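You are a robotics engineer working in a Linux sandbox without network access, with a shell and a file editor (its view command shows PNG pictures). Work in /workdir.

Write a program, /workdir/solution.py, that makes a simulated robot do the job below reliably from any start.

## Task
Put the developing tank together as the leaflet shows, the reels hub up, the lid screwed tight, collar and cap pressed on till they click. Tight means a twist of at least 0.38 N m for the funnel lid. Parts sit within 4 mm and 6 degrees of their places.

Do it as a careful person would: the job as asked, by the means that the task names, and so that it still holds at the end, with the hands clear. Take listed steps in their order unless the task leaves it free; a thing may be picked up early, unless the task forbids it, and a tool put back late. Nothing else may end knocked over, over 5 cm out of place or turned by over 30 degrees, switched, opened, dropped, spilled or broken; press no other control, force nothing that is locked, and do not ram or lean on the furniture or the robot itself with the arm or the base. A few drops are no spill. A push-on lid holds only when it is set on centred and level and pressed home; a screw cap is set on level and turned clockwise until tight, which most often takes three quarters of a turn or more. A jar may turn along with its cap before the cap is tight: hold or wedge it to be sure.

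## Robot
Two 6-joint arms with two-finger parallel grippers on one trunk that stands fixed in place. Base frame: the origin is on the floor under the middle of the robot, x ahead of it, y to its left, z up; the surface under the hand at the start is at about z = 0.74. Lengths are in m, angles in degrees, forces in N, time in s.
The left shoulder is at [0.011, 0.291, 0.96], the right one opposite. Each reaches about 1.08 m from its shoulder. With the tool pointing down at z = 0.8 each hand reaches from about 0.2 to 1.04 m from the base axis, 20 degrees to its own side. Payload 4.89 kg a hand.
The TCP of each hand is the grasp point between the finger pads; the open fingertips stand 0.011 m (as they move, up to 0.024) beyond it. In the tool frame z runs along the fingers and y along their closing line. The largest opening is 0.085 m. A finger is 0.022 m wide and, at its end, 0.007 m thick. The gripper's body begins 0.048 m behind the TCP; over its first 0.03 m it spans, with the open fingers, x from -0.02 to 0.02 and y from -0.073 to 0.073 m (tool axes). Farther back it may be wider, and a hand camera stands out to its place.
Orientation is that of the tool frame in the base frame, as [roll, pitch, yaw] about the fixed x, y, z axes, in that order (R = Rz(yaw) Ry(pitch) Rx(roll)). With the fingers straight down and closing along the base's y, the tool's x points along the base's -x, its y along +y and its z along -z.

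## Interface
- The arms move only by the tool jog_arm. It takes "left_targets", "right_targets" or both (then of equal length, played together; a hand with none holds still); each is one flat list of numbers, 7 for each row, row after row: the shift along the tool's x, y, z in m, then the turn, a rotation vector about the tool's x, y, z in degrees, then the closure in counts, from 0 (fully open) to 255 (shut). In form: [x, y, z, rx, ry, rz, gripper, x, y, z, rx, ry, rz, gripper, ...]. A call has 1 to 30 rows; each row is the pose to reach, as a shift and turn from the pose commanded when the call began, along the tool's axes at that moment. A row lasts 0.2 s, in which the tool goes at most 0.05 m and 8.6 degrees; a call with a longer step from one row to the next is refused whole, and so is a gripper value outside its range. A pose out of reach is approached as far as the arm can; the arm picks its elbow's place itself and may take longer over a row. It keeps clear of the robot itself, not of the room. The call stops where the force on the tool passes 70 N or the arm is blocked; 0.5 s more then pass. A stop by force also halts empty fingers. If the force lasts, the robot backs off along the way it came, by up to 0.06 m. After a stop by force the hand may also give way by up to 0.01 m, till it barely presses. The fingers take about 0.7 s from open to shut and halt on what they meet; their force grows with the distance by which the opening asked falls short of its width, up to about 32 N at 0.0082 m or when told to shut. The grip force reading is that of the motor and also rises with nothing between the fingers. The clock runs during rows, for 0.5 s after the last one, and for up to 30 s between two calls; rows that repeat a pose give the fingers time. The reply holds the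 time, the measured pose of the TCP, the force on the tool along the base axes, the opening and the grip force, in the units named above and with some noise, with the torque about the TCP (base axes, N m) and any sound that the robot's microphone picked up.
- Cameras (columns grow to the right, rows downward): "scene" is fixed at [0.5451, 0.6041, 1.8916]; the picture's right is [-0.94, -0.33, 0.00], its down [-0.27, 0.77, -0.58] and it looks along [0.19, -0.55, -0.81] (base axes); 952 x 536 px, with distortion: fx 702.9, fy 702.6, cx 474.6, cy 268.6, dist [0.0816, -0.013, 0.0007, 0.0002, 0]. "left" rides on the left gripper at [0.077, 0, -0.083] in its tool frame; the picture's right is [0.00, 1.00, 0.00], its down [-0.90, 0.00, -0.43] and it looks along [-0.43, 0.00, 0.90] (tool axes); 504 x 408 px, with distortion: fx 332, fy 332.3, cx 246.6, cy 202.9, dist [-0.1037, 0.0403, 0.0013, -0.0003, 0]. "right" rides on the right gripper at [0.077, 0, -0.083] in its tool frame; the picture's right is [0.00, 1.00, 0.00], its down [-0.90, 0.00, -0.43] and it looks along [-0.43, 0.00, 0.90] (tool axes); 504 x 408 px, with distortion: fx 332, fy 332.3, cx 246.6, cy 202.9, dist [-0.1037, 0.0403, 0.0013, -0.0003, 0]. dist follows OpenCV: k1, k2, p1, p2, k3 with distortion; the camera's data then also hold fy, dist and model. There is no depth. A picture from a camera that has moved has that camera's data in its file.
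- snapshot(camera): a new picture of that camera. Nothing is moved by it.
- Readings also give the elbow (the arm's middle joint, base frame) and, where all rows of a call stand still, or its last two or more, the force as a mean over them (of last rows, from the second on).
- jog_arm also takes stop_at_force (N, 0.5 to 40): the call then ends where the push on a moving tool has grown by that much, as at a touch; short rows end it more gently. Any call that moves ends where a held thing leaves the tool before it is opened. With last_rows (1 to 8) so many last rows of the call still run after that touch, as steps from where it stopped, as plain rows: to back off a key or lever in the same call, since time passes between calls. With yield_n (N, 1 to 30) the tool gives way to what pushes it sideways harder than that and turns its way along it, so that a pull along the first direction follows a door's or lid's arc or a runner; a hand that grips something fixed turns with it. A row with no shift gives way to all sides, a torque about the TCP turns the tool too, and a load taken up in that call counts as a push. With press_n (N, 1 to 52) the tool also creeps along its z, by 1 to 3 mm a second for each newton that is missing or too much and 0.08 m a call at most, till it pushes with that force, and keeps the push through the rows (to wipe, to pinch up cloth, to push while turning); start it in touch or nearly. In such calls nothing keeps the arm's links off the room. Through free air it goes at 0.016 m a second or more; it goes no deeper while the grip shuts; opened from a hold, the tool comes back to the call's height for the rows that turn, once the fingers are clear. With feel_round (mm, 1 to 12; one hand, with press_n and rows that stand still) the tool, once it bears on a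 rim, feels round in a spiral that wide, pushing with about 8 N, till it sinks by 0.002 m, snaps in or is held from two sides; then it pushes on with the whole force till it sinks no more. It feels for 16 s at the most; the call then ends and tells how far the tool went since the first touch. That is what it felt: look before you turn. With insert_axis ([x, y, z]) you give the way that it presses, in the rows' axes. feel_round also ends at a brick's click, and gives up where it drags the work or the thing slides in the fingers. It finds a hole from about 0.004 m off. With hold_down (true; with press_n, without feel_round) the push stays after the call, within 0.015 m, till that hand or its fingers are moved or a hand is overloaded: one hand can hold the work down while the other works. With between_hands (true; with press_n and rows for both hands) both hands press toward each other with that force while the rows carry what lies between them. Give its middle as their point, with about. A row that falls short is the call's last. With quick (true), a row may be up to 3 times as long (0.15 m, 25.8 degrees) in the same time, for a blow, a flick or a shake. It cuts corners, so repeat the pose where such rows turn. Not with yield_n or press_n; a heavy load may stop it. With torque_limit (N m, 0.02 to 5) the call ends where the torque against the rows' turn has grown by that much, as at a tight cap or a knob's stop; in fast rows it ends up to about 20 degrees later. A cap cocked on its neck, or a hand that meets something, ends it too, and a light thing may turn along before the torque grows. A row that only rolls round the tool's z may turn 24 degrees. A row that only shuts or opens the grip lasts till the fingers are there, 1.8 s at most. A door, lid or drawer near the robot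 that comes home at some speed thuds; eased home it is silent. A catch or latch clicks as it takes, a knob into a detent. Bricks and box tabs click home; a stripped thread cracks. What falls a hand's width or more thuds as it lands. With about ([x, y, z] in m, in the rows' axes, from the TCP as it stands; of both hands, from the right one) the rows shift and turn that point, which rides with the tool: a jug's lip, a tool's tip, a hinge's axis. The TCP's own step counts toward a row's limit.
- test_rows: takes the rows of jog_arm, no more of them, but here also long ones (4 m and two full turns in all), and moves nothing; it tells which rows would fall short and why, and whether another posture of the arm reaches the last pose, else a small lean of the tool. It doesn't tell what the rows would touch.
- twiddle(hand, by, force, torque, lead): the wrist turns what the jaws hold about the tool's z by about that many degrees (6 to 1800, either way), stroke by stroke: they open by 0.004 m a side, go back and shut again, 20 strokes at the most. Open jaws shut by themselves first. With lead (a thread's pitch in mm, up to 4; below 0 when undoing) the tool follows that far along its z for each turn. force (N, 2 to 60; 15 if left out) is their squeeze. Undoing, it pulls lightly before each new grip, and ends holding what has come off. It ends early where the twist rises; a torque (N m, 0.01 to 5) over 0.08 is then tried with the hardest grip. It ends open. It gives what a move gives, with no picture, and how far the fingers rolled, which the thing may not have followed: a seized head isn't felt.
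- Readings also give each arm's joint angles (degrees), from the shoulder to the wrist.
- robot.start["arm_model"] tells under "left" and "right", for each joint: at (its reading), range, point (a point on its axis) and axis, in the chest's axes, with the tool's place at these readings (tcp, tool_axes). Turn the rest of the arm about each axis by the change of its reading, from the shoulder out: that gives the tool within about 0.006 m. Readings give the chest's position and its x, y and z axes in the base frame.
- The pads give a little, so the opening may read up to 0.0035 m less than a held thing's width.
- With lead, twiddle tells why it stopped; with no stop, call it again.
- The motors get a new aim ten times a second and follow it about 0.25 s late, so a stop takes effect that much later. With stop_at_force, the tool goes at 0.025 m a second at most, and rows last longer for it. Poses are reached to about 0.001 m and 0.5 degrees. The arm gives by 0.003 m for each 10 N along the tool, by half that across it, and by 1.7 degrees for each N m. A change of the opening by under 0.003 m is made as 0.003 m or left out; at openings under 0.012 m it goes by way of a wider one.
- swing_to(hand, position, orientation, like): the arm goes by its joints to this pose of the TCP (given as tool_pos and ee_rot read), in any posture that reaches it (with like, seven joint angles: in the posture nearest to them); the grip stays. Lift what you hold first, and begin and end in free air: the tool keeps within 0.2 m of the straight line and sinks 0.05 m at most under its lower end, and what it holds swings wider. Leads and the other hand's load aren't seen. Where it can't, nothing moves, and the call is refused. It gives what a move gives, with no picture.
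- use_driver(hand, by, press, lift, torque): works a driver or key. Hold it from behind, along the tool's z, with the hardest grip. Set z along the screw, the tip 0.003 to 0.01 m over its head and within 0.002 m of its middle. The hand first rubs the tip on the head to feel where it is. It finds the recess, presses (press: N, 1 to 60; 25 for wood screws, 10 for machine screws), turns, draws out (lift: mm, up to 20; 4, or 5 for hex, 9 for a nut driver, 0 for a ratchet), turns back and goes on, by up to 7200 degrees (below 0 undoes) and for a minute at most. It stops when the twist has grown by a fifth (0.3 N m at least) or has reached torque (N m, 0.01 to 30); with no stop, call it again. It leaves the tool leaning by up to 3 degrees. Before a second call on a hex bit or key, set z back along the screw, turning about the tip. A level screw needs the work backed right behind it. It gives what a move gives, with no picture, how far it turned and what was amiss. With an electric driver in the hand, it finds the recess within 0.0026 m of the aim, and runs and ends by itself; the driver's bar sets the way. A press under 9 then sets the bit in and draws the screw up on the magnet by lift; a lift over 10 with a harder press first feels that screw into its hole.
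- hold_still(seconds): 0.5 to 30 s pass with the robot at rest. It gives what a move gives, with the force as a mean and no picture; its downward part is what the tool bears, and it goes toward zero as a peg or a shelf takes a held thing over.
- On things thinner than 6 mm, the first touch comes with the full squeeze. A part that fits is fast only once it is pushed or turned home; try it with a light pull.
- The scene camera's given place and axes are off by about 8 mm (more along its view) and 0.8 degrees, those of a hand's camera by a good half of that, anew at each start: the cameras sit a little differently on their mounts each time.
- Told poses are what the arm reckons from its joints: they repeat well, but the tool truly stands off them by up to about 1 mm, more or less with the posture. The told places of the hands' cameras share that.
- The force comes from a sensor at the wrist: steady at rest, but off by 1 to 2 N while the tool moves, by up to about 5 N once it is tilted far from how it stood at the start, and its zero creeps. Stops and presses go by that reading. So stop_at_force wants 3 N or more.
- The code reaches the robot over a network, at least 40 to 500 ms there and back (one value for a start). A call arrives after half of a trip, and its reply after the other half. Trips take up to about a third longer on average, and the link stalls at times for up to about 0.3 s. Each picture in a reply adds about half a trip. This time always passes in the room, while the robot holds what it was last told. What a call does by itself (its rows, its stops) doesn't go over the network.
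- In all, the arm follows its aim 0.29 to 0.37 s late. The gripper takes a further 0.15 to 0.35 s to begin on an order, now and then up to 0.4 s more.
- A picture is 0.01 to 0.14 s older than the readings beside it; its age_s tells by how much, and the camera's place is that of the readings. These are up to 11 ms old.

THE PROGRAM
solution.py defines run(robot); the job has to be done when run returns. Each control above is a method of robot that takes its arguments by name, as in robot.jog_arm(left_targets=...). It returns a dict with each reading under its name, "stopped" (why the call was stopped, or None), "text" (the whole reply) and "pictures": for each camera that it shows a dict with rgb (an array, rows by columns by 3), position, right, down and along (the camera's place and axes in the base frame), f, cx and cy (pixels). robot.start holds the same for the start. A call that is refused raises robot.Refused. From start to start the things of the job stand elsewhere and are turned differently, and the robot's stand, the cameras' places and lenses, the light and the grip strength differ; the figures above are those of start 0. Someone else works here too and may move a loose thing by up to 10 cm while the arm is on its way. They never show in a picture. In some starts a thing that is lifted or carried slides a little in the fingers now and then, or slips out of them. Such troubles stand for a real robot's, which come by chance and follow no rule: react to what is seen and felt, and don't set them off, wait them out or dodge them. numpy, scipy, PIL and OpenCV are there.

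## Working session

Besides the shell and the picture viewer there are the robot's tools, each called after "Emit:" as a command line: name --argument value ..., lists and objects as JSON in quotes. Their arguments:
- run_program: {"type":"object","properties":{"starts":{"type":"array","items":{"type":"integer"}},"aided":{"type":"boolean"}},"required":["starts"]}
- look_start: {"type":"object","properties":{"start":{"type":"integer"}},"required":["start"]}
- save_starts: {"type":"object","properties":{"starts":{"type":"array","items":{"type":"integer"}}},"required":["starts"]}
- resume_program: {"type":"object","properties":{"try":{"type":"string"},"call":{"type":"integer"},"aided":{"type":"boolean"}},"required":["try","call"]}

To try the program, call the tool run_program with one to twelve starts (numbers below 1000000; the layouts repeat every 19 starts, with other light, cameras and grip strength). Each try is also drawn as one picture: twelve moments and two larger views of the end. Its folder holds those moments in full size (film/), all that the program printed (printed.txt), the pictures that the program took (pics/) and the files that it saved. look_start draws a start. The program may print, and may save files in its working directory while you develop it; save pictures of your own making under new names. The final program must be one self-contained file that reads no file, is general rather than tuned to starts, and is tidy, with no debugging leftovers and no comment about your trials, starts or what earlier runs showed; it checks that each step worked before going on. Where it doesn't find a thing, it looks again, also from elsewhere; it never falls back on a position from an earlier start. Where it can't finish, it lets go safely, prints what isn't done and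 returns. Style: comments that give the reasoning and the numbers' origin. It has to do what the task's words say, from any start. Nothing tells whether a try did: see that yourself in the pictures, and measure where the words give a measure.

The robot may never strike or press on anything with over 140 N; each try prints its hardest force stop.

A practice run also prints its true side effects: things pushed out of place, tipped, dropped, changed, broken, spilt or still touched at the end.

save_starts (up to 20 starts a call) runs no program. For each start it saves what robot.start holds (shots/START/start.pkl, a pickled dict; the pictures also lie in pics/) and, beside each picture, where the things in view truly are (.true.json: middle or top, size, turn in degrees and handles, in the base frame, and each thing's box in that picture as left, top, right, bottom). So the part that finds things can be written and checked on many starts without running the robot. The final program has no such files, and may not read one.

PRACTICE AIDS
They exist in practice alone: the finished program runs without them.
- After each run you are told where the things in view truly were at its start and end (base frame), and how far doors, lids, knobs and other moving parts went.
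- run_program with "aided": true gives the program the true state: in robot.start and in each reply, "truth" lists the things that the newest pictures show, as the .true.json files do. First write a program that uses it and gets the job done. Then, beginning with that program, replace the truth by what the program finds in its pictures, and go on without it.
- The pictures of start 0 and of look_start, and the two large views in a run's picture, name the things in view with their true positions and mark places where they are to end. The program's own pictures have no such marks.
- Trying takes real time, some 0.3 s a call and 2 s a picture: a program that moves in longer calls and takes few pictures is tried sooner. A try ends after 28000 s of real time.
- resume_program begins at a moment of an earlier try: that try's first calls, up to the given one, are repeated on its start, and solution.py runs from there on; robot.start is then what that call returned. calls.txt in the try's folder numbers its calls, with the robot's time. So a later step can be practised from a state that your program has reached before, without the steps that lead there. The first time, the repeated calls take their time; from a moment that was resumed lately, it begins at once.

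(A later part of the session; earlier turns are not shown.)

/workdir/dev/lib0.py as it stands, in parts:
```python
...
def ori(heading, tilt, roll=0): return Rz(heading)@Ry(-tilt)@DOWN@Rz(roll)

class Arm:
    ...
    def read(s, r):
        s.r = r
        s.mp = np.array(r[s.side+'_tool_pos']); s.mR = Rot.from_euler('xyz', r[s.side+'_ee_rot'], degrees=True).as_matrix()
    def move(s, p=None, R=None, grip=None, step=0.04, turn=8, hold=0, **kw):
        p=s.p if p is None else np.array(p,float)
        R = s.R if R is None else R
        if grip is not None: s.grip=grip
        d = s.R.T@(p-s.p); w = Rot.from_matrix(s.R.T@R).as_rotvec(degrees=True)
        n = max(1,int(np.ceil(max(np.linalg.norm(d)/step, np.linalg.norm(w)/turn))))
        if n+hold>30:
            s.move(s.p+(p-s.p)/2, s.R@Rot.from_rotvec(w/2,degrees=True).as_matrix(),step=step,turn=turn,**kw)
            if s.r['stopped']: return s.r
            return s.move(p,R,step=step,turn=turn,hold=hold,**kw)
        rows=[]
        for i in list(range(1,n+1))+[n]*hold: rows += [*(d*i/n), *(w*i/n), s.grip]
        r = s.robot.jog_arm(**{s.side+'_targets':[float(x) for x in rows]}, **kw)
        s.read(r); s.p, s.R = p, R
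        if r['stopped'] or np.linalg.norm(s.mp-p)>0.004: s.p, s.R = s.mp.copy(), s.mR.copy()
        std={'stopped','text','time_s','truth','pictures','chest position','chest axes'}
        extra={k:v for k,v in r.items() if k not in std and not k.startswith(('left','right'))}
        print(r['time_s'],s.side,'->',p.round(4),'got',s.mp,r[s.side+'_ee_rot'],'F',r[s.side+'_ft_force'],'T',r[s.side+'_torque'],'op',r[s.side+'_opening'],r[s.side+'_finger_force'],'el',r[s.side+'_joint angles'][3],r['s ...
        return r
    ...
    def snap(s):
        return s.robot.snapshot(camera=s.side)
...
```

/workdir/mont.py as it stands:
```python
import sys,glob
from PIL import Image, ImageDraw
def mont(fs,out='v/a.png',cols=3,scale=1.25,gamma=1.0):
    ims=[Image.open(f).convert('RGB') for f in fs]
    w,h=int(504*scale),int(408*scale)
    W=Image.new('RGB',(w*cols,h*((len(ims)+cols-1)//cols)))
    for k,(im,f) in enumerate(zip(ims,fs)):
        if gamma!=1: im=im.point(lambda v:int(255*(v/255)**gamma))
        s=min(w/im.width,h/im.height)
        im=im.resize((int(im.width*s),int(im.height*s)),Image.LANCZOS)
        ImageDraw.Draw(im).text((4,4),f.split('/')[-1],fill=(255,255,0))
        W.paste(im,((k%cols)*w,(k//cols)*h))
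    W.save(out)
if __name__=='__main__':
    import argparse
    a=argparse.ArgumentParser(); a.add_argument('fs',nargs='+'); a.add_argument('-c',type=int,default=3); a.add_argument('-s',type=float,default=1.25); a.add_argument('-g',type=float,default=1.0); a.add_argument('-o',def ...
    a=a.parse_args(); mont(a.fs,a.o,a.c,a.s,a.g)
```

View /workdir/v/a.png

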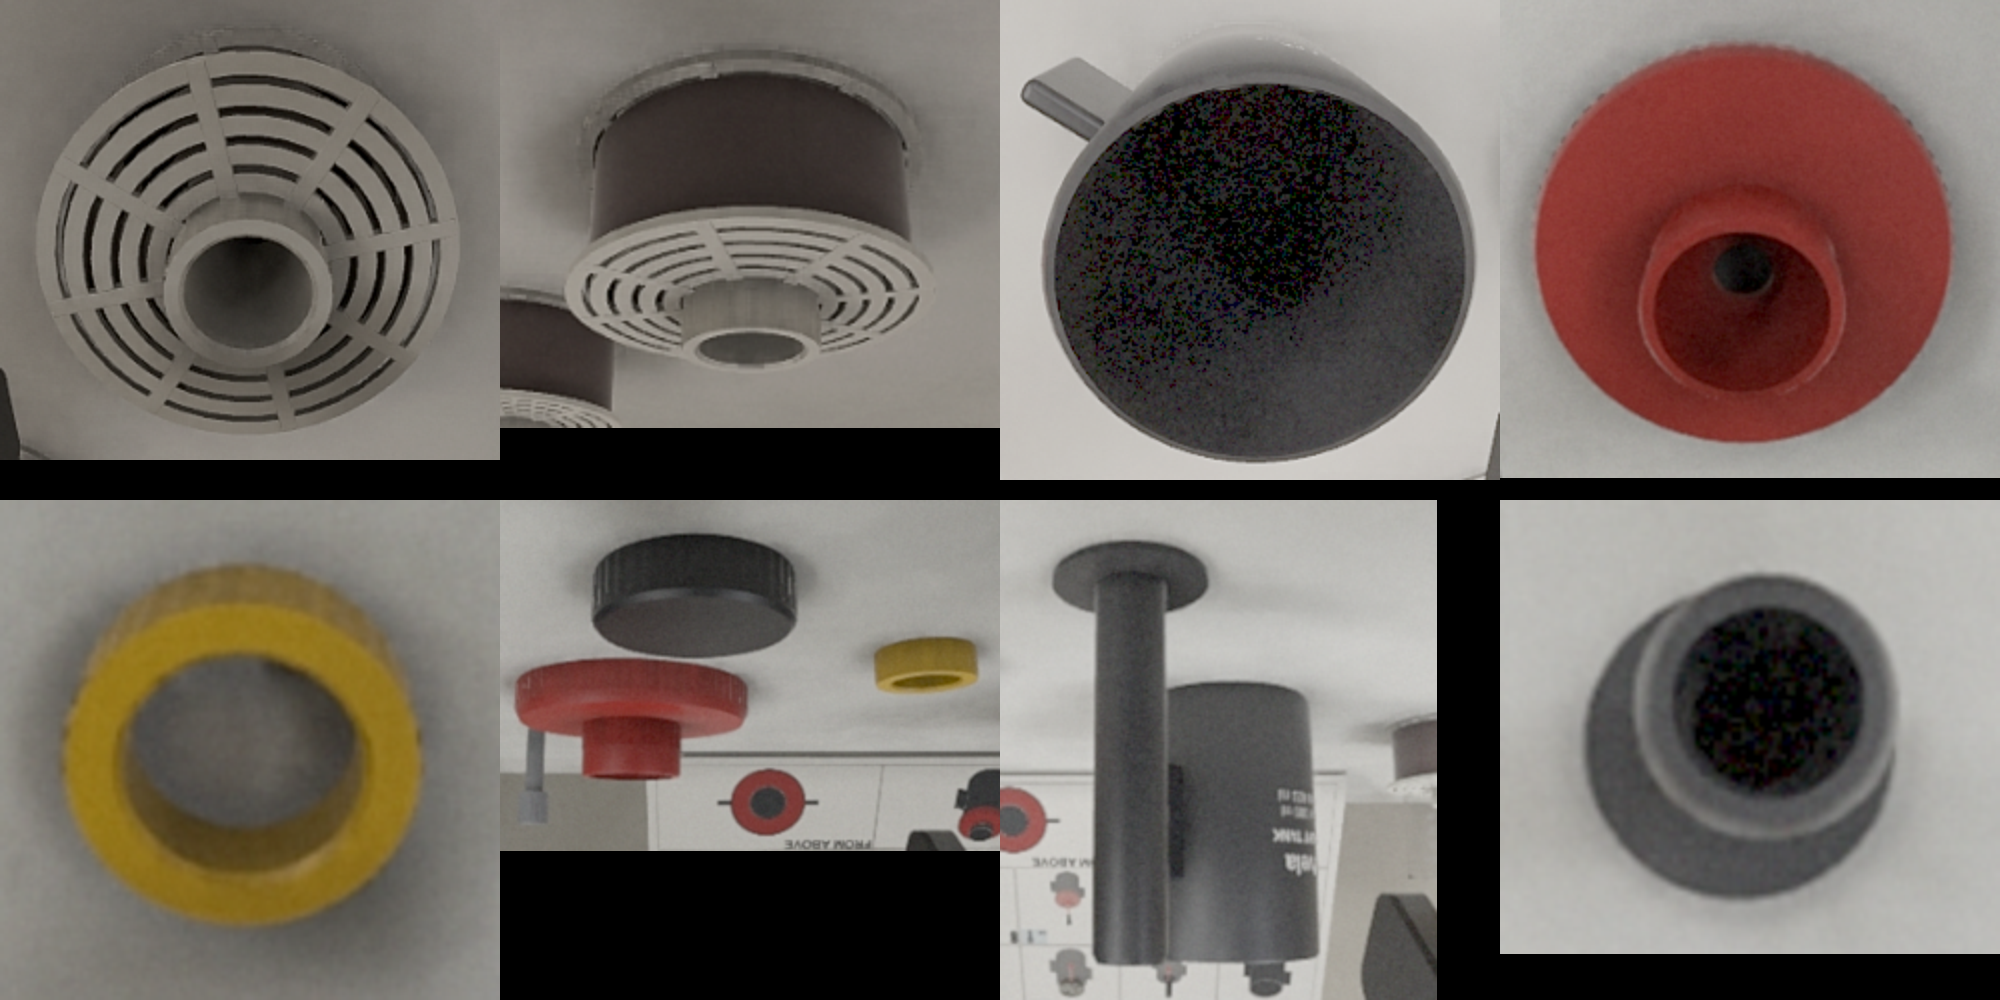

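```bash
cd /workdir; python3 -c "
import json
for x in json.load(open('shots/8/pics/000_scene.true.json'))['things']: print(x['name'],x['centre'],x['yaw'])"
cat > dev/e3.py <<'EOF'
def cnt(w): return int(np.clip(round((0.0853-w)/0.0853*255),0,255))
def show(r,*names):
    for t in r['truth']:
        if any(n in t['name'] for n in names): print('   T',t['name'],t['centre'],'yaw',t['yaw'],'tilt',t['tilt'],t['foot_top_z'])
def run(robot):
    L,Rr = Arm(robot,'left'),Arm(robot,'right')
    T={}
    for t in robot.start['truth']: T.setdefault(t['name'].split()[-1],[]).append(np.array(t['centre']))
    Rr.move([.5,-.45,1.1])
    V=ori(0,0)
    L.move([.70,.42,.80],V)
    for g in (0,60,120,180,255):
        L.move([.70,.42,.775],V,grip=g,hold=3)
        L.snap()
        L.move([.70,.42,.745],V,step=0.002,stop_at_force=4)
        L.move([.70,.42,.78],V)
    L.move([.70,.42,.92],V,grip=cnt(.05))
    c=T['column'][0]; k=T['tank'][0]
    L.move([c[0],c[1],.91],V); L.snap()
    L.move([c[0],c[1],.872],V)
    L.move(grip=255)
    L.move([c[0]-.03,c[1],.93],V)
    show(L.snap(),'column')
    L.move([.75,.15,1.04],V)
    L.move([k[0],k[1],1.04],V,hold=2)
    show(L.snap(),'column')
    L.move([k[0],k[1],.90],V)
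    L.move([k[0],k[1],.86],V,step=0.002,stop_at_force=4)
    show(L.snap(),'column','tank')
    L.move(grip=cnt(.04))
    L.move([k[0],k[1],.95],V,hold=1)
    show(L.snap(),'column','tank')
EOF
cat dev/lib0.py dev/e3.py > solution.py
```

```text
developing tank [0.709, -0.057, 0.813] -87.0
centre column [0.912, 0.2, 0.807] 88.0
film reel [0.859, 0.402, 0.767] -164.0
film reel [0.871, 0.075, 0.767] 89.0
stirring rod [0.824, -0.223, 0.773] -169.0
reel collar [0.803, 0.297, 0.746] -38.0
funnel lid [0.912, -0.124, 0.762] 15.0
tank cap [0.665, 0.133, 0.748] -72.0
rod holder [0.77, -0.29, 0.755] -90.0
```

Emit:
run_program --starts '[8]' --aided true

```text
start 8: the program ran to its end; ended at 60 s after 38 calls; force stops 0; side effects: none; picture: runs/004_start8/film.png
truly, at the start (base frame, m): developing tank middle [0.709, -0.057, 0.813], turned -87.0 degrees; centre column middle [0.912, 0.2, 0.807], turned 88.0 degrees; film reel middle [0.859, 0.402, 0.767], turned -164.0 degrees; film reel middle [0.871, 0.075, 0.767], turned 89.0 degrees; stirring rod middle [0.824, -0.223, 0.773], turned -169.0 degrees; reel collar middle [0.803, 0.297, 0.746], turned -38.0 degrees; funnel lid middle [0.912, -0.124, 0.762], turned 15.0 degrees; tank cap middle [0.665, 0.133, 0.748], turned -72.0 degrees; rod holder middle [0.77, -0.29, 0.755], turned -90.0 degrees
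truly, at the end (base frame, m): developing tank middle [0.709, -0.057, 0.813], turned -87.0 degrees; centre column middle [0.709, -0.056, 0.811], turned 88.0 degrees; film reel middle [0.859, 0.402, 0.767], turned -164.0 degrees; film reel middle [0.871, 0.075, 0.767], turned 89.0 degrees; stirring rod middle [0.824, -0.223, 0.773], turned -169.0 degrees; reel collar middle [0.803, 0.297, 0.746], turned -38.0 degrees; funnel lid middle [0.912, -0.124, 0.762], turned 15.0 degrees; tank cap middle [0.665, 0.133, 0.748], turned -72.0 degrees; rod holder middle [0.77, -0.29, 0.755], turned -90.0 degrees
195 0.9197] [-180.0, 0.0, 180.0] F [-1.0, -0.7, -0.3] T [0.06, -0.13, 0.0] op 0.0496 0.1 el 93.1  
40.0 left -> [0.912 0.2   0.91 ] got [0.9114 0.2    0.909 ] [179.9, -0.1, 180.0] F [-0.5, 0.1, -0.3] T [-0.04, -0.09, 0.01] op 0.0496 0.1 el 27.7  
41.6 left -> [0.912 0.2   0.872] got [0.9116 0.1999 0.8717] [-180.0, 0.0, 180.0] F [-0.4, -0.8, 0.6] T [0.07, -0.04, 0.0] op 0.0496 0.0 el 32.4  
43.4 left -> [0.912 0.2   0.872] got [0.9118 0.2    0.8713] [-180.0, 0.0, 180.0] F [-0.5, -0.1, 0.5] T [-0.02, -0.05, 0.01] op 0.025 32.9 el 32.5  
44.7 left -> [0.882 0.2   0.93 ] got [0.8818 0.1996 0.9285] [-180.0, 0.0, 180.0] F [-0.2, -0.2, -0.9] T [0.01, -0.04, -0.02] op 0.025 32.5 el 39.3  
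   T centre column [0.882, 0.199, 0.865] yaw 88.0 tilt 0 [0.797, 0.932]
47.1 left -> [0.75 0.15 1.04] got [0.7498 0.1493 1.0383] [-180.0, 0.0, 180.0] F [-0.2, -0.1, -0.4] T [-0.02, 0.0, -0.01] op 0.025 33.3 el 60.6  
49.6 left -> [ 0.709 -0.057  1.04 ] got [ 0.7085 -0.0579  1.0383] [179.9, 0.0, 180.0] F [0.1, 0.2, -0.3] T [-0.04, 0.01, 0.0] op 0.025 32.8 el 41.2  
   T centre column [0.709, -0.058, 0.974] yaw 88.0 tilt 1 [0.907, 1.042]
51.8 left -> [ 0.709 -0.057  0.9  ] got [ 0.7087 -0.057   0.8982] [179.9, 0.1, 180.0] F [-0.8, 0.0, -0.1] T [-0.05, -0.14, 0.0] op 0.025 32.7 el 57.3  
55.5 left -> [ 0.709 -0.057  0.86 ] got [ 0.7089 -0.0569  0.8752] [179.9, 0.1, 180.0] F [-0.4, -0.3, 1.1] T [-0.02, -0.08, -0.01] op 0.025 33.2 el 58.8 stopped in row 15 (left hand): the force on the tool changed by as much as was asked; the commanded pose now lies on the row's line, as far along as the tool got {'stopped in row 15 (left hand)': "the force on the tool changed by as much as was asked; the commanded pose now lies on the row's line, as far along as the tool got"}
   T developing tank [0.709, -0.057, 0.813] yaw -87.0 tilt 0 [0.74, 0.886]
   T centre column [0.709, -0.057, 0.811] yaw 88.0 tilt 0 [0.744, 0.878]
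   T tank cap [0.665, 0.133, 0.748] yaw -72.0 tilt 0 [0.74, 0.755]
57.5 left -> [ 0.7089 -0.0569  0.8752] got [ 0.709  -0.057   0.8752] [179.9, 0.0, 180.0] F [-0.4, -0.5, 0.5] T [0.05, -0.05, -0.01] op 0.04 0.1 el 58.8  
59.0 left -> [ 0.709 -0.057  0.95 ] got [ 0.7092 -0.0573  0.9505] [179.9, 0.1, 180.0] F [-1.5, -0.1, -0.3] T [-0.01, -0.2, -0.02] op 0.04 0.0 el 52.6  
   T developing tank [0.709, -0.057, 0.813] yaw -87.0 tilt 0 [0.74, 0.886]
   T centre column [0.709, -0.056, 0.811] yaw 88.0 tilt 0 [0.744, 0.878]
   T tank cap [0.665, 0.133, 0.748] yaw -72.0 tilt 0 [0.74, 0.755]
```

```bash
cd /workdir; grep stopped runs/004_start8/printed.txt | cut -c1-150; python3 mont.py $(ls runs/004_start8/pics/*.png | tail -n +5) -c 5 -s 0.8 -g 0.7
```

```text
11.1 left -> [0.7   0.42  0.745] got [0.6993 0.4199 0.7514] [-180.0, 0.1, -180.0] F [-0.3, 0.0, 1.0] T [-0.01, -0.07, -0.02] op 0.0851 0.3 el 100.0 st
17.4 left -> [0.7   0.42  0.745] got [0.7006 0.4202 0.7582] [-180.0, 0.1, -180.0] F [-0.2, 0.1, 1.0] T [-0.05, -0.02, -0.01] op 0.0653 0.3 el 99.7 sto
23.3 left -> [0.7   0.42  0.745] got [0.6991 0.4205 0.7624] [-179.9, -0.2, 180.0] F [-1.1, -0.3, 0.8] T [-0.01, -0.13, 0.01] op 0.0451 0.0 el 99.6 sto
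28.9 left -> [0.7   0.42  0.745] got [0.7008 0.4199 0.7647] [179.9, 0.2, -180.0] F [-0.3, 0.0, 1.4] T [-0.03, -0.03, 0.01] op 0.0253 0.1 el 99.7 stopp
34.6 left -> [0.7   0.42  0.745] got [0.7001 0.4197 0.7644] [-179.8, -0.2, 180.0] F [-0.4, -0.1, 1.1] T [-0.01, -0.05, -0.02] op 0.0 23.7 el 99.4 stop
55.5 left -> [ 0.709 -0.057  0.86 ] got [ 0.7089 -0.0569  0.8752] [179.9, 0.1, 180.0] F [-0.4, -0.3, 1.1] T [-0.02, -0.08, -0.01] op 0.025 33.2 el 58.
```

View /workdir/v/a.png

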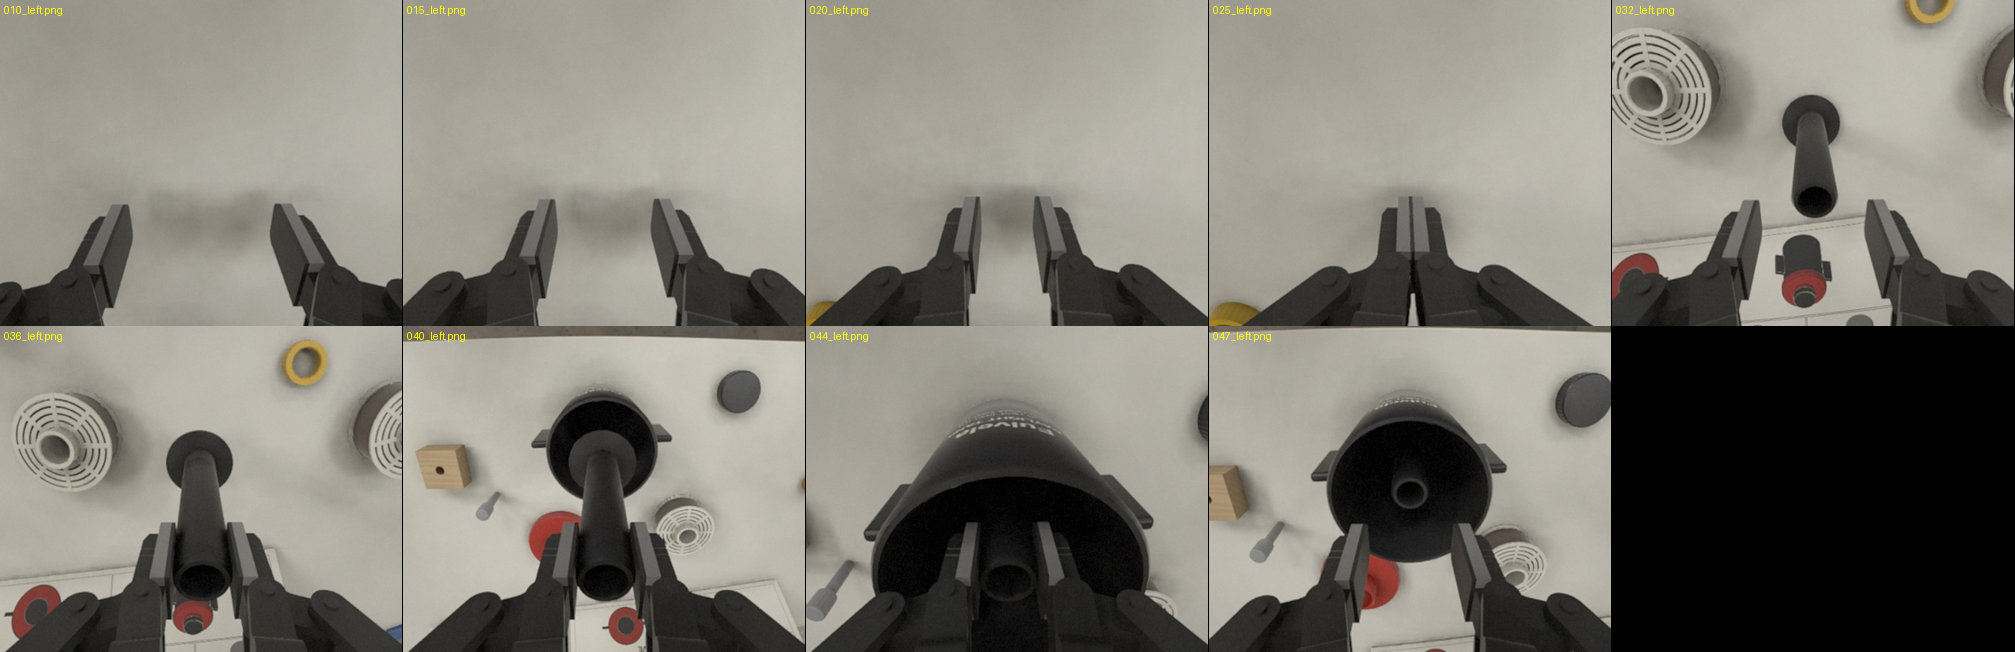

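```bash
cd /workdir; cat >> dev/lib0.py <<'EOF'
def cnt(w): return int(np.clip(round((0.0853-w)/0.0853*255),0,255))
def show(r,*names):
    for t in r['truth']:
        if any(n in t['name'] for n in names): print('   T',t['name'],t['centre'],'yaw',t['yaw'],'tilt',t['tilt'],t['foot_top_z'])
EOF
python3 - <<'EOF'
s=open('/workdir/dev/lib0.py').read()
s=s.replace("not k.startswith(('left','right'))","not k.startswith(('left','right','stopped'))").replace("r['stopped'] or '',extra","(r['stopped'] or '')[:90],extra")
open('/workdir/dev/lib0.py','w').write(s)
EOF
cat > dev/e4.py <<'EOF'
def run(robot):
    L,Rr = Arm(robot,'left'),Arm(robot,'right')
    V=ori(0,0); k=[.709,-.057]
    for c in ([.859,.402],[.871,.075]):
        L.move([.75,.1,.97],V,grip=cnt(.06))
        L.move([c[0],c[1],.90],V)
        L.move([c[0],c[1],.83],V); L.snap()
        L.move([c[0],c[1],.807],V)
        L.move(grip=255)
        L.move([c[0],c[1],.85],V)
        show(L.snap(),'reel')
        L.move([c[0]-.04,c[1],.97],V)
        L.move([k[0],k[1],.97],V,hold=1)
        show(L.snap(),'reel')
        L.move([k[0],k[1],.91],V,step=0.004,stop_at_force=4)
        L.move([k[0],k[1],.82],V,step=0.004,stop_at_force=4)
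        show(L.snap(),'column','tank','film')
        L.move(L.p+[0,0,.003])
        L.move(grip=cnt(.043))
        show(L.snap(),'column','tank','film')
        L.move([k[0],k[1],.95],V,hold=1)
        show(L.snap(),'column','tank','film')
    c=[.803,.297]
    L.move([.75,.1,.97],V,grip=cnt(.06))
    L.move([c[0],c[1],.90],V)
    L.move([c[0],c[1],.80],V); L.snap()
    L.move([c[0],c[1],.768],V)
    L.move(grip=255)
    L.move([c[0],c[1],.95],V)
    show(L.snap(),'collar')
    L.move([k[0],k[1],.95],V,hold=1)
    L.move([k[0],k[1],.912],V,hold=1)
    show(L.snap(),'collar')
    L.move([k[0],k[1],.87],V,step=0.002,stop_at_force=4)
    show(L.snap(),'collar','column')
EOF
cat dev/lib0.py dev/e4.py > solution.py; tail -3 runs/004_start8/calls.txt
```

```text
36 57.5 s jog_arm
37 59.0 s jog_arm
38 59.3 s snapshot
```

Emit:
resume_program --try "004_start8" --call 37 --aided true

```text
start 8: the program ran to its end; ended at 137 s after 51 calls; force stops 0; side effects: dt collar is still touched; picture: runs/005_start8/film.png
truly, at the start (base frame, m): developing tank middle [0.709, -0.057, 0.813], turned -87.0 degrees; centre column middle [0.912, 0.2, 0.807], turned 88.0 degrees; film reel middle [0.859, 0.402, 0.767], turned -164.0 degrees; film reel middle [0.871, 0.075, 0.767], turned 89.0 degrees; stirring rod middle [0.824, -0.223, 0.773], turned -169.0 degrees; reel collar middle [0.803, 0.297, 0.746], turned -38.0 degrees; funnel lid middle [0.912, -0.124, 0.762], turned 15.0 degrees; tank cap middle [0.665, 0.133, 0.748], turned -72.0 degrees; rod holder middle [0.77, -0.29, 0.755], turned -90.0 degrees
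truly, at the end (base frame, m): developing tank middle [0.71, -0.057, 0.813], turned -88.0 degrees; centre column middle [0.709, -0.057, 0.811], turned 88.0 degrees; film reel middle [0.709, -0.058, 0.775], turned -164.0 degrees; film reel middle [0.71, -0.057, 0.829], turned 89.0 degrees; stirring rod middle [0.824, -0.223, 0.773], turned -169.0 degrees; reel collar middle [0.71, -0.057, 0.864], turned -38.0 degrees; funnel lid middle [0.912, -0.124, 0.762], turned 15.0 degrees; tank cap middle [0.665, 0.133, 0.748], turned -72.0 degrees; rod holder middle [0.77, -0.29, 0.755], turned -90.0 degrees
, -0.057, 0.811] yaw 88.0 tilt 0 [0.744, 0.878]
   T film reel [0.709, -0.058, 0.775] yaw -164.0 tilt 0 [0.748, 0.802]
   T film reel [0.71, -0.057, 0.829] yaw 89.0 tilt 0 [0.802, 0.856]
   T tank cap [0.665, 0.133, 0.748] yaw -72.0 tilt 0 [0.74, 0.755]
116.0 left -> [ 0.709 -0.057  0.95 ] got [ 0.7086 -0.0576  0.9502] [179.7, -0.1, 180.0] F [-0.4, -0.3, -0.5] T [0.03, -0.08, 0.0] op 0.0429 0.0 el 52.3  
   T developing tank [0.71, -0.057, 0.813] yaw -88.0 tilt 0 [0.74, 0.886]
   T centre column [0.709, -0.057, 0.811] yaw 88.0 tilt 0 [0.744, 0.878]
   T film reel [0.709, -0.058, 0.775] yaw -164.0 tilt 0 [0.748, 0.802]
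   T film reel [0.71, -0.057, 0.829] yaw 89.0 tilt 0 [0.802, 0.856]
   T tank cap [0.665, 0.133, 0.748] yaw -72.0 tilt 0 [0.74, 0.755]
118.4 left -> [0.75 0.1  0.97] got [0.7493 0.099  0.9704] [179.8, -0.1, 180.0] F [-0.4, -0.8, -0.3] T [0.1, -0.06, -0.02] op 0.0602 0.0 el 63.1  
120.5 left -> [0.803 0.297 0.9  ] got [0.8027 0.2969 0.9019] [179.8, -0.1, 180.0] F [-0.3, -0.4, 0.3] T [0.03, -0.07, -0.02] op 0.0602 0.1 el 70.5  
122.1 left -> [0.803 0.297 0.8  ] got [0.8024 0.2973 0.8007] [179.6, -0.1, 180.0] F [-0.4, 0.1, 0.4] T [-0.02, -0.06, -0.02] op 0.0602 0.0 el 75.4  
123.7 left -> [0.803 0.297 0.768] got [0.8026 0.2971 0.7695] [179.7, -0.1, -180.0] F [-0.7, -0.3, 0.4] T [0.01, -0.12, -0.01] op 0.0602 0.0 el 76.1  
125.2 left -> [0.803 0.297 0.768] got [0.8025 0.2972 0.7693] [179.7, -0.1, -180.0] F [-1.1, 0.2, 0.7] T [-0.06, -0.18, 0.0] op 0.0365 33.3 el 76.2  
127.1 left -> [0.803 0.297 0.95 ] got [0.8019 0.2966 0.9508] [179.7, -0.2, -180.0] F [-0.5, -0.3, -0.5] T [0.0, -0.07, 0.01] op 0.0365 33.2 el 66.8  
   T reel collar [0.803, 0.296, 0.928] yaw -38.0 tilt 0 [0.922, 0.935]
130.7 left -> [ 0.709 -0.057  0.95 ] got [ 0.7086 -0.0576  0.9499] [179.7, -0.1, -180.0] F [-0.5, 0.1, 0.1] T [-0.02, -0.07, 0.01] op 0.0365 33.1 el 52.4  
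132.0 left -> [ 0.709 -0.057  0.912] got [ 0.7087 -0.0574  0.9117] [179.7, -0.1, -180.0] F [-0.6, -0.6, 0.1] T [0.05, -0.07, -0.01] op 0.0365 32.9 el 55.9  
   T reel collar [0.71, -0.057, 0.889] yaw -38.0 tilt 0 [0.883, 0.896]
136.4 left -> [ 0.709 -0.057  0.87 ] got [ 0.7089 -0.0572  0.8866] [179.7, -0.1, -180.0] F [-0.5, -0.8, 1.1] T [0.09, -0.06, -0.02] op 0.0365 32.9 el 57.7 stopped in row 16 (left hand): the force on the tool changed by as much as was asked; the  
   T centre column [0.709, -0.057, 0.811] yaw 88.0 tilt 0 [0.744, 0.878]
   T reel collar [0.71, -0.057, 0.864] yaw -38.0 tilt 0 [0.858, 0.871]
```

```bash
cd /workdir; grep -v -e 'tank cap' -e 'T developing' runs/005_start8/printed.txt | cut -c1-260 | sed -n 4,36p; python3 mont.py $(ls runs/005_start8/pics/*.png | tail -n 16) -c 6 -s 0.66 -g 0.7
```

```text
66.5 left -> [0.859 0.402 0.807] got [0.858  0.4015 0.8057] [180.0, -0.1, -180.0] F [-0.7, -0.3, 0.3] T [0.01, -0.06, 0.03] op 0.0602 0.1 el 64.0  
68.2 left -> [0.859 0.402 0.807] got [0.858  0.4016 0.8061] [180.0, -0.1, -180.0] F [-0.3, 0.2, 1.2] T [0.0, -0.1, 0.01] op 0.0339 32.4 el 64.0  
69.5 left -> [0.859 0.402 0.85 ] got [0.8582 0.4018 0.8486] [180.0, -0.1, -180.0] F [-0.1, 0.2, -0.9] T [-0.03, 0.0, -0.01] op 0.0339 33.1 el 62.2  
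   T film reel [0.859, 0.401, 0.81] yaw -164.0 tilt 0 [0.783, 0.837]
   T film reel [0.871, 0.075, 0.767] yaw 89.0 tilt 0 [0.74, 0.794]
   T reel collar [0.803, 0.297, 0.746] yaw -38.0 tilt 0 [0.74, 0.753]
71.6 left -> [0.819 0.402 0.97 ] got [0.8184 0.4018 0.969 ] [180.0, -0.1, -180.0] F [-0.8, -0.6, -0.8] T [0.07, -0.1, 0.01] op 0.0339 32.2 el 63.7  
75.1 left -> [ 0.709 -0.057  0.97 ] got [ 0.7091 -0.0573  0.9696] [-179.9, -0.1, -180.0] F [-0.6, -0.2, -0.2] T [0.03, -0.1, -0.01] op 0.0339 32.7 el 50.7  
   T film reel [0.71, -0.058, 0.93] yaw -164.0 tilt 0 [0.903, 0.957]
   T film reel [0.871, 0.075, 0.767] yaw 89.0 tilt 0 [0.74, 0.794]
   T reel collar [0.803, 0.297, 0.746] yaw -38.0 tilt 0 [0.74, 0.753]
79.5 left -> [ 0.709 -0.057  0.91 ] got [ 0.7094 -0.0572  0.9097] [-179.9, -0.1, -180.0] F [-0.7, 0.1, 0.2] T [-0.05, -0.09, 0.01] op 0.0339 32.4 el 56.3  
83.1 left -> [ 0.709 -0.057  0.82 ] got [ 0.7088 -0.0576  0.8632] [-179.9, -0.1, -180.0] F [-0.2, 0.3, 0.4] T [-0.01, -0.05, -0.02] op 0.0339 32.6 el 59.6 stopped in row 14 (left hand): the force on the tool changed by as much as was asked; the  
   T centre column [0.709, -0.058, 0.811] yaw 88.0 tilt 0 [0.744, 0.878]
   T film reel [0.709, -0.058, 0.824] yaw -164.0 tilt 0 [0.797, 0.851]
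   T film reel [0.871, 0.075, 0.767] yaw 89.0 tilt 0 [0.74, 0.794]
84.6 left -> [ 0.7088 -0.0576  0.8662] got [ 0.7086 -0.0574  0.8661] [-179.9, -0.1, -180.0] F [-0.2, -0.3, -1.3] T [0.02, -0.07, -0.02] op 0.0339 32.9 el 59.4  
86.1 left -> [ 0.7088 -0.0576  0.8662] got [ 0.7087 -0.0574  0.8662] [-179.9, -0.1, -180.0] F [-0.2, -0.2, -0.6] T [0.0, -0.06, -0.02] op 0.0429 0.0 el 59.3  
   T centre column [0.709, -0.058, 0.811] yaw 88.0 tilt 0 [0.744, 0.878]
   T film reel [0.709, -0.058, 0.775] yaw -164.0 tilt 0 [0.748, 0.802]
   T film reel [0.871, 0.075, 0.767] yaw 89.0 tilt 0 [0.74, 0.794]
88.3 left -> [ 0.709 -0.057  0.95 ] got [ 0.709  -0.0568  0.95  ] [-179.9, -0.1, -180.0] F [-0.2, -0.1, -0.2] T [-0.01, -0.02, -0.01] op 0.0429 0.1 el 52.7  
   T centre column [0.709, -0.058, 0.811] yaw 88.0 tilt 0 [0.744, 0.878]
   T film reel [0.709, -0.058, 0.775] yaw -164.0 tilt 0 [0.748, 0.802]
   T film reel [0.871, 0.075, 0.767] yaw 89.0 tilt 0 [0.74, 0.794]
90.7 left -> [0.75 0.1  0.97] got [0.7502 0.0997 0.9704] [-179.8, -0.1, -180.0] F [-1.3, -0.5, 0.0] T [0.04, -0.21, -0.01] op 0.0602 0.0 el 63.2  
92.6 left -> [0.871 0.075 0.9  ] got [0.8714 0.0758 0.8993] [180.0, -0.2, -180.0] F [-0.9, -0.2, -0.1] T [-0.01, -0.12, 0.01] op 0.0602 0.0 el 28.0  
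93.9 left -> [0.871 0.075 0.83 ] got [0.8707 0.0756 0.8298] [180.0, -0.1, -180.0] F [-0.4, -0.2, 0.3] T [0.01, -0.03, -0.01] op 0.0602 0.1 el 35.0  
95.7 left -> [0.871 0.075 0.807] got [0.8708 0.0755 0.8075] [180.0, -0.1, -180.0] F [-0.4, -0.3, 0.4] T [0.04, -0.05, 0.01] op 0.0602 0.1 el 36.4  
97.8 left -> [0.871 0.075 0.807] got [0.8709 0.0754 0.807 ] [180.0, -0.1, -180.0] F [-0.8, -0.8, 0.4] T [0.1, -0.1, 0.0] op 0.0339 32.9 el 36.4  
99.1 left -> [0.871 0.075 0.85 ] got [0.8704 0.0758 0.85  ] [180.0, -0.1, -180.0] F [-0.4, -0.3, -0.8] T [0.03, -0.07, -0.03] op 0.0339 32.6 el 33.7  
   T film reel [0.709, -0.058, 0.775] yaw -164.0 tilt 0 [0.748, 0.802]
   T film reel [0.871, 0.075, 0.81] yaw 89.0 tilt 0 [0.783, 0.837]
```

View /workdir/v/a.png

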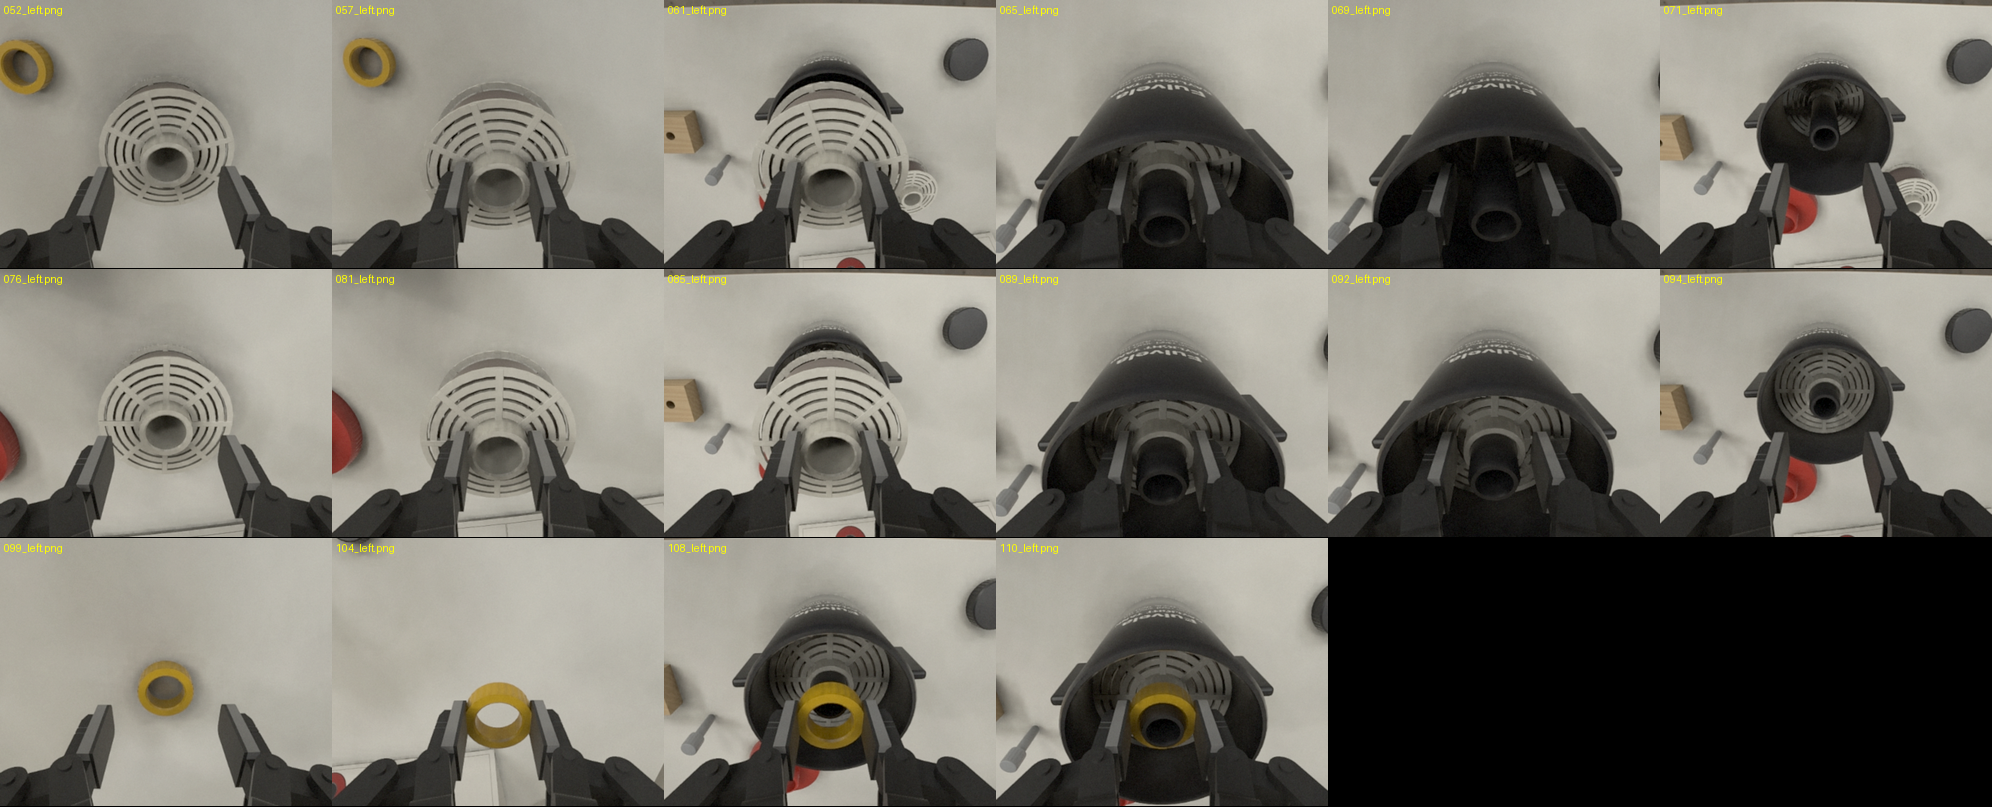

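```bash
cd /workdir; tail -3 runs/005_start8/calls.txt; grep -A3 'stopped in' runs/005_start8/printed.txt | sed -n 6,9p | cut -c1-150; cat > dev/e5.py <<'EOF'
def run(robot):
    L,Rr = Arm(robot,'left'),Arm(robot,'right')
    V=ori(0,0); k=[.709,-.057]
    for f in (6,10,15,20,25,30):
        r=L.move(hold=8,press_n=f); L.p=L.mp.copy()
        print('   ',[l for l in r['text'].split('\n') if not l.startswith(('left_','right_','chest','time'))])
        show(L.snap(),'collar')
    L.move(grip=cnt(.045))
    L.move([k[0],k[1],.95],V,hold=1)
    show(L.snap(),'collar','column','film')
    L.move([.55,.35,1.05],V)
    c=[.912,-.124]
    Rr.move([.75,-.3,.97],V,grip=0)
    Rr.move([c[0],c[1],.85],V); Rr.snap()
    Rr.move([c[0],c[1],.80],V,grip=cnt(.07))
    Rr.move([c[0],c[1],.77],V,step=.003,stop_at_force=4)
    Rr.move([c[0],c[1],.787],V)
    Rr.move(grip=255)
    Rr.move([c[0]-.02,c[1],.85],V)
    show(Rr.snap(),'lid')
    Rr.move([c[0]-.06,c[1],.96],V)
    Rr.move([k[0],k[1],.96],V,hold=1)
    show(Rr.snap(),'lid')
    Rr.move([k[0],k[1],.90],V,step=.003,stop_at_force=4)
    show(Rr.snap(),'lid','tank')
EOF
cat dev/lib0.py dev/e5.py > solution.py
```

```text
86 132.3 s snapshot
87 136.4 s jog_arm
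88 136.7 s snapshot
111.0 left -> [ 0.709 -0.057  0.82 ] got [ 0.7094 -0.0565  0.869 ] [-179.9, 0.0, 180.0] F [-0.8, -0.2, 0.7] T [0.0, -0.11, -0.02] op 0.0339 32.8 el 59
   T developing tank [0.71, -0.057, 0.813] yaw -88.0 tilt 0 [0.74, 0.886]
   T centre column [0.709, -0.057, 0.811] yaw 88.0 tilt 0 [0.744, 0.878]
   T film reel [0.709, -0.058, 0.775] yaw -164.0 tilt 0 [0.748, 0.802]
```

Emit:
resume_program --try "005_start8" --call 87 --aided true

```text
start 8: the program ran to its end; ended at 186 s after 30 calls; force stops 0; side effects: dt lid is still touched; picture: runs/006_start8/film.png
truly, at the start (base frame, m): developing tank middle [0.709, -0.057, 0.813], turned -87.0 degrees; centre column middle [0.912, 0.2, 0.807], turned 88.0 degrees; film reel middle [0.859, 0.402, 0.767], turned -164.0 degrees; film reel middle [0.871, 0.075, 0.767], turned 89.0 degrees; stirring rod middle [0.824, -0.223, 0.773], turned -169.0 degrees; reel collar middle [0.803, 0.297, 0.746], turned -38.0 degrees; funnel lid middle [0.912, -0.124, 0.762], turned 15.0 degrees; tank cap middle [0.665, 0.133, 0.748], turned -72.0 degrees; rod holder middle [0.77, -0.29, 0.755], turned -90.0 degrees
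truly, at the end (base frame, m): developing tank middle [0.709, -0.058, 0.813], turned -87.0 degrees; centre column middle [0.71, -0.059, 0.811], turned 89.0 degrees; film reel middle [0.709, -0.059, 0.775], turned -164.0 degrees; film reel middle [0.71, -0.058, 0.829], turned 89.0 degrees; stirring rod middle [0.824, -0.223, 0.773], turned -169.0 degrees; reel collar middle [0.71, -0.059, 0.863], turned -36.0 degrees; funnel lid middle [0.709, -0.058, 0.897], turned 15.0 degrees; tank cap middle [0.665, 0.133, 0.748], turned -72.0 degrees; rod holder middle [0.77, -0.29, 0.755], turned -90.0 degrees
lumn [0.711, -0.058, 0.811] yaw 89.0 tilt 0 [0.744, 0.878]
   T film reel [0.711, -0.058, 0.775] yaw -164.0 tilt 0 [0.748, 0.802]
   T film reel [0.711, -0.058, 0.829] yaw 89.0 tilt 0 [0.802, 0.856]
   T reel collar [0.711, -0.058, 0.863] yaw -36.0 tilt 0 [0.856, 0.869]
162.8 left -> [0.55 0.35 1.05] got [0.5496 0.3506 1.0483] [-179.5, 0.0, 180.0] F [-0.4, -0.6, -0.3] T [0.04, -0.06, 0.01] op 0.0451 0.0 el 104.6  
165.3 right -> [ 0.75 -0.3   0.97] got [ 0.7496 -0.2993  0.9702] [-179.9, -0.2, 179.9] F [-0.4, -0.4, 0.6] T [0.05, -0.08, 0.0] op 0.0851 0.1 el 77.0  
167.7 right -> [ 0.912 -0.124  0.85 ] got [ 0.9119 -0.1234  0.8498] [-179.9, -0.1, 179.9] F [0.0, -0.5, -0.1] T [0.06, -0.03, -0.01] op 0.0851 0.1 el 20.9  
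169.5 right -> [ 0.912 -0.124  0.8  ] got [ 0.9119 -0.1236  0.8006] [-180.0, 0.0, 179.9] F [0.3, -0.4, 0.4] T [0.05, 0.03, 0.0] op 0.0704 0.1 el 25.7  
172.8 right -> [ 0.912 -0.124  0.77 ] got [ 0.9121 -0.1236  0.7731] [-180.0, 0.0, 179.9] F [0.3, -0.7, 0.9] T [0.07, 0.05, 0.0] op 0.0704 0.4 el 27.1 stopped in row 11 (right hand): the force on the tool changed by as much as was asked; the 
173.9 right -> [ 0.912 -0.124  0.787] got [ 0.9116 -0.1247  0.7861] [-180.0, 0.0, 179.9] F [-0.1, -0.5, -0.2] T [0.07, -0.02, -0.01] op 0.0701 0.2 el 27.1  
176.4 right -> [ 0.912 -0.124  0.787] got [ 0.9117 -0.1247  0.7874] [-180.0, 0.0, 179.9] F [-1.0, 0.0, 4.2] T [0.27, 0.02, 0.04] op 0.0477 32.5 el 26.8  
177.7 right -> [ 0.892 -0.124  0.85 ] got [ 0.8918 -0.1242  0.8494] [-180.0, -0.1, 179.9] F [0.5, -0.7, -1.4] T [0.09, 0.07, -0.02] op 0.0477 32.1 el 32.7  
   T funnel lid [0.892, -0.124, 0.824] yaw 15.0 tilt 0 [0.802, 0.846]
179.7 right -> [ 0.852 -0.124  0.96 ] got [ 0.8516 -0.1246  0.9593] [-180.0, -0.1, 179.9] F [0.4, -0.4, -0.9] T [0.06, 0.08, -0.02] op 0.0477 32.6 el 37.7  
181.6 right -> [ 0.709 -0.057  0.96 ] got [ 0.7087 -0.0579  0.9602] [-180.0, 0.0, 179.9] F [0.3, -0.5, -0.8] T [0.07, 0.02, -0.02] op 0.0477 32.7 el 68.5  
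   T funnel lid [0.709, -0.058, 0.934] yaw 15.0 tilt 0 [0.912, 0.956]
185.8 right -> [ 0.709 -0.057  0.9  ] got [ 0.709  -0.0578  0.9231] [-180.0, 0.0, 179.9] F [0.0, -0.2, 1.4] T [0.04, -0.02, -0.01] op 0.0477 33.4 el 71.4 stopped in row 14 (right hand): the force on the tool changed by as much as was asked; the 
   T developing tank [0.709, -0.058, 0.813] yaw -87.0 tilt 0 [0.74, 0.886]
   T funnel lid [0.709, -0.058, 0.897] yaw 15.0 tilt 0 [0.875, 0.919]
   T tank cap [0.665, 0.133, 0.748] yaw -72.0 tilt 0 [0.74, 0.755]
```

```bash
cd /workdir; d=$(ls -d runs/*|tail -1); echo $d; grep -v -e 'tank cap' $d/printed.txt | cut -c1-420 | head -24; tail -2 $d/calls.txt
```

```text
runs/006_start8
139.1 left -> [ 0.7087 -0.0572  0.8866] got [ 0.709  -0.0573  0.8865] [179.7, 0.0, -180.0] F [-1.0, -0.5, 5.5] T [0.07, -0.11, -0.02] op 0.0365 32.8 el 57.8  
    ["left joints allow a turn about the tool's z of: [200.0, -140.0]"]
   T reel collar [0.71, -0.058, 0.864] yaw -38.0 tilt 0 [0.857, 0.87]
142.2 left -> [ 0.709  -0.0573  0.8865] got [ 0.7096 -0.0578  0.8863] [179.7, 0.0, -180.0] F [-0.9, -0.3, 9.7] T [0.08, -0.02, -0.02] op 0.0365 33.1 el 57.7  
    ["left joints allow a turn about the tool's z of: [200.0, -140.0]"]
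   T reel collar [0.71, -0.058, 0.864] yaw -38.0 tilt 0 [0.857, 0.87]
145.4 left -> [ 0.7096 -0.0578  0.8863] got [ 0.7097 -0.0574  0.8861] [179.9, 0.2, -180.0] F [-1.5, -0.7, 14.4] T [0.07, -0.11, 0.0] op 0.0365 32.7 el 58.0  
    ["left joints allow a turn about the tool's z of: [200.0, -140.0]"]
   T reel collar [0.71, -0.058, 0.864] yaw -38.0 tilt 0 [0.857, 0.87]
148.5 left -> [ 0.7097 -0.0574  0.8861] got [ 0.7098 -0.0583  0.8855] [179.9, 0.5, -180.0] F [-1.6, 0.6, 21.1] T [0.06, -0.12, 0.01] op 0.0365 33.0 el 58.1  
    ["left joints allow a turn about the tool's z of: [200.0, -140.0]"]
   T reel collar [0.711, -0.058, 0.864] yaw -37.0 tilt 0 [0.857, 0.87]
151.7 left -> [ 0.7098 -0.0583  0.8855] got [ 0.7099 -0.0579  0.8832] [-180.0, 0.6, -180.0] F [-1.1, -0.6, 24.6] T [0.1, -0.08, -0.02] op 0.0358 33.0 el 58.5  {'heard': 'snap'}
    ["left joints allow a turn about the tool's z of: [200.0, -140.0]", 'heard: snap']
   T reel collar [0.711, -0.058, 0.862] yaw -36.0 tilt 0 [0.856, 0.869]
154.8 left -> [ 0.7099 -0.0579  0.8832] got [ 0.7105 -0.0581  0.8806] [-179.9, 0.7, -180.0] F [-1.6, -0.9, 30.0] T [0.1, -0.1, -0.02] op 0.0358 33.5 el 58.6  
    ["left joints allow a turn about the tool's z of: [200.0, -140.0]"]
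   T reel collar [0.711, -0.058, 0.862] yaw -36.0 tilt 0 [0.856, 0.869]
157.6 left -> [ 0.7105 -0.0581  0.8806] got [ 0.7103 -0.058   0.881 ] [-179.9, 0.7, -180.0] F [-0.8, -0.5, -0.2] T [0.07, -0.12, 0.0] op 0.0451 0.0 el 58.9  
159.1 left -> [ 0.709 -0.057  0.95 ] got [ 0.707  -0.056   0.9334] [179.8, 0.0, 180.0] F [-0.3, -0.6, -0.7] T [0.06, -0.04, -0.01] op 0.0451 0.0 el 54.9  
   T centre column [0.711, -0.058, 0.811] yaw 89.0 tilt 0 [0.744, 0.878]
   T film reel [0.711, -0.058, 0.775] yaw -164.0 tilt 0 [0.748, 0.802]
   T film reel [0.711, -0.058, 0.829] yaw 89.0 tilt 0 [0.802, 0.856]
   T reel collar [0.711, -0.058, 0.863] yaw -36.0 tilt 0 [0.856, 0.869]
116 185.8 s jog_arm
117 186.0 s snapshot
```

```bash
cd /workdir; cat >> dev/lib0.py <<'EOF'
def rows(arm, rws, **kw):
    flat=[]
    for x in rws: flat+=[float(v) for v in x]+[arm.grip]
    r=arm.robot.jog_arm(**{arm.side+'_targets':flat},**kw); arm.read(r); arm.p,arm.R=arm.mp.copy(),arm.mR.copy(); s=arm.side
    print(r['time_s'],s,arm.mp,r[s+'_ee_rot'],'F',r[s+'_ft_force'],'T',r[s+'_torque'],'op',r[s+'_opening'],'j6',r[s+'_joint angles'][6],[l for l in r['text'].split('\n') if not l.startswith(('left','right','chest','time'))])
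    return r
EOF
cat > dev/e6.py <<'EOF'
def run(robot):
    L,Rr = Arm(robot,'left'),Arm(robot,'right')
    Rr.move(grip=cnt(.06))
    rows(Rr,[[0,0,0,0,0,-20*i] for i in range(1,10)])
    Rr.move(grip=255)
    for i in range(16):
        r=rows(Rr,[[0,0,0,0,0,a] for a in (5,10,15,20,20,20)],press_n=10)
        r=Rr.snap(); print('     ',[(t['name'][-4:],t['yaw'],t['foot_top_z'][0]) for t in r['truth'] if t['name'] in ('funnel lid','developing tank')])
EOF
cat dev/lib0.py dev/e6.py > solution.py
```

```text
(no output)
```

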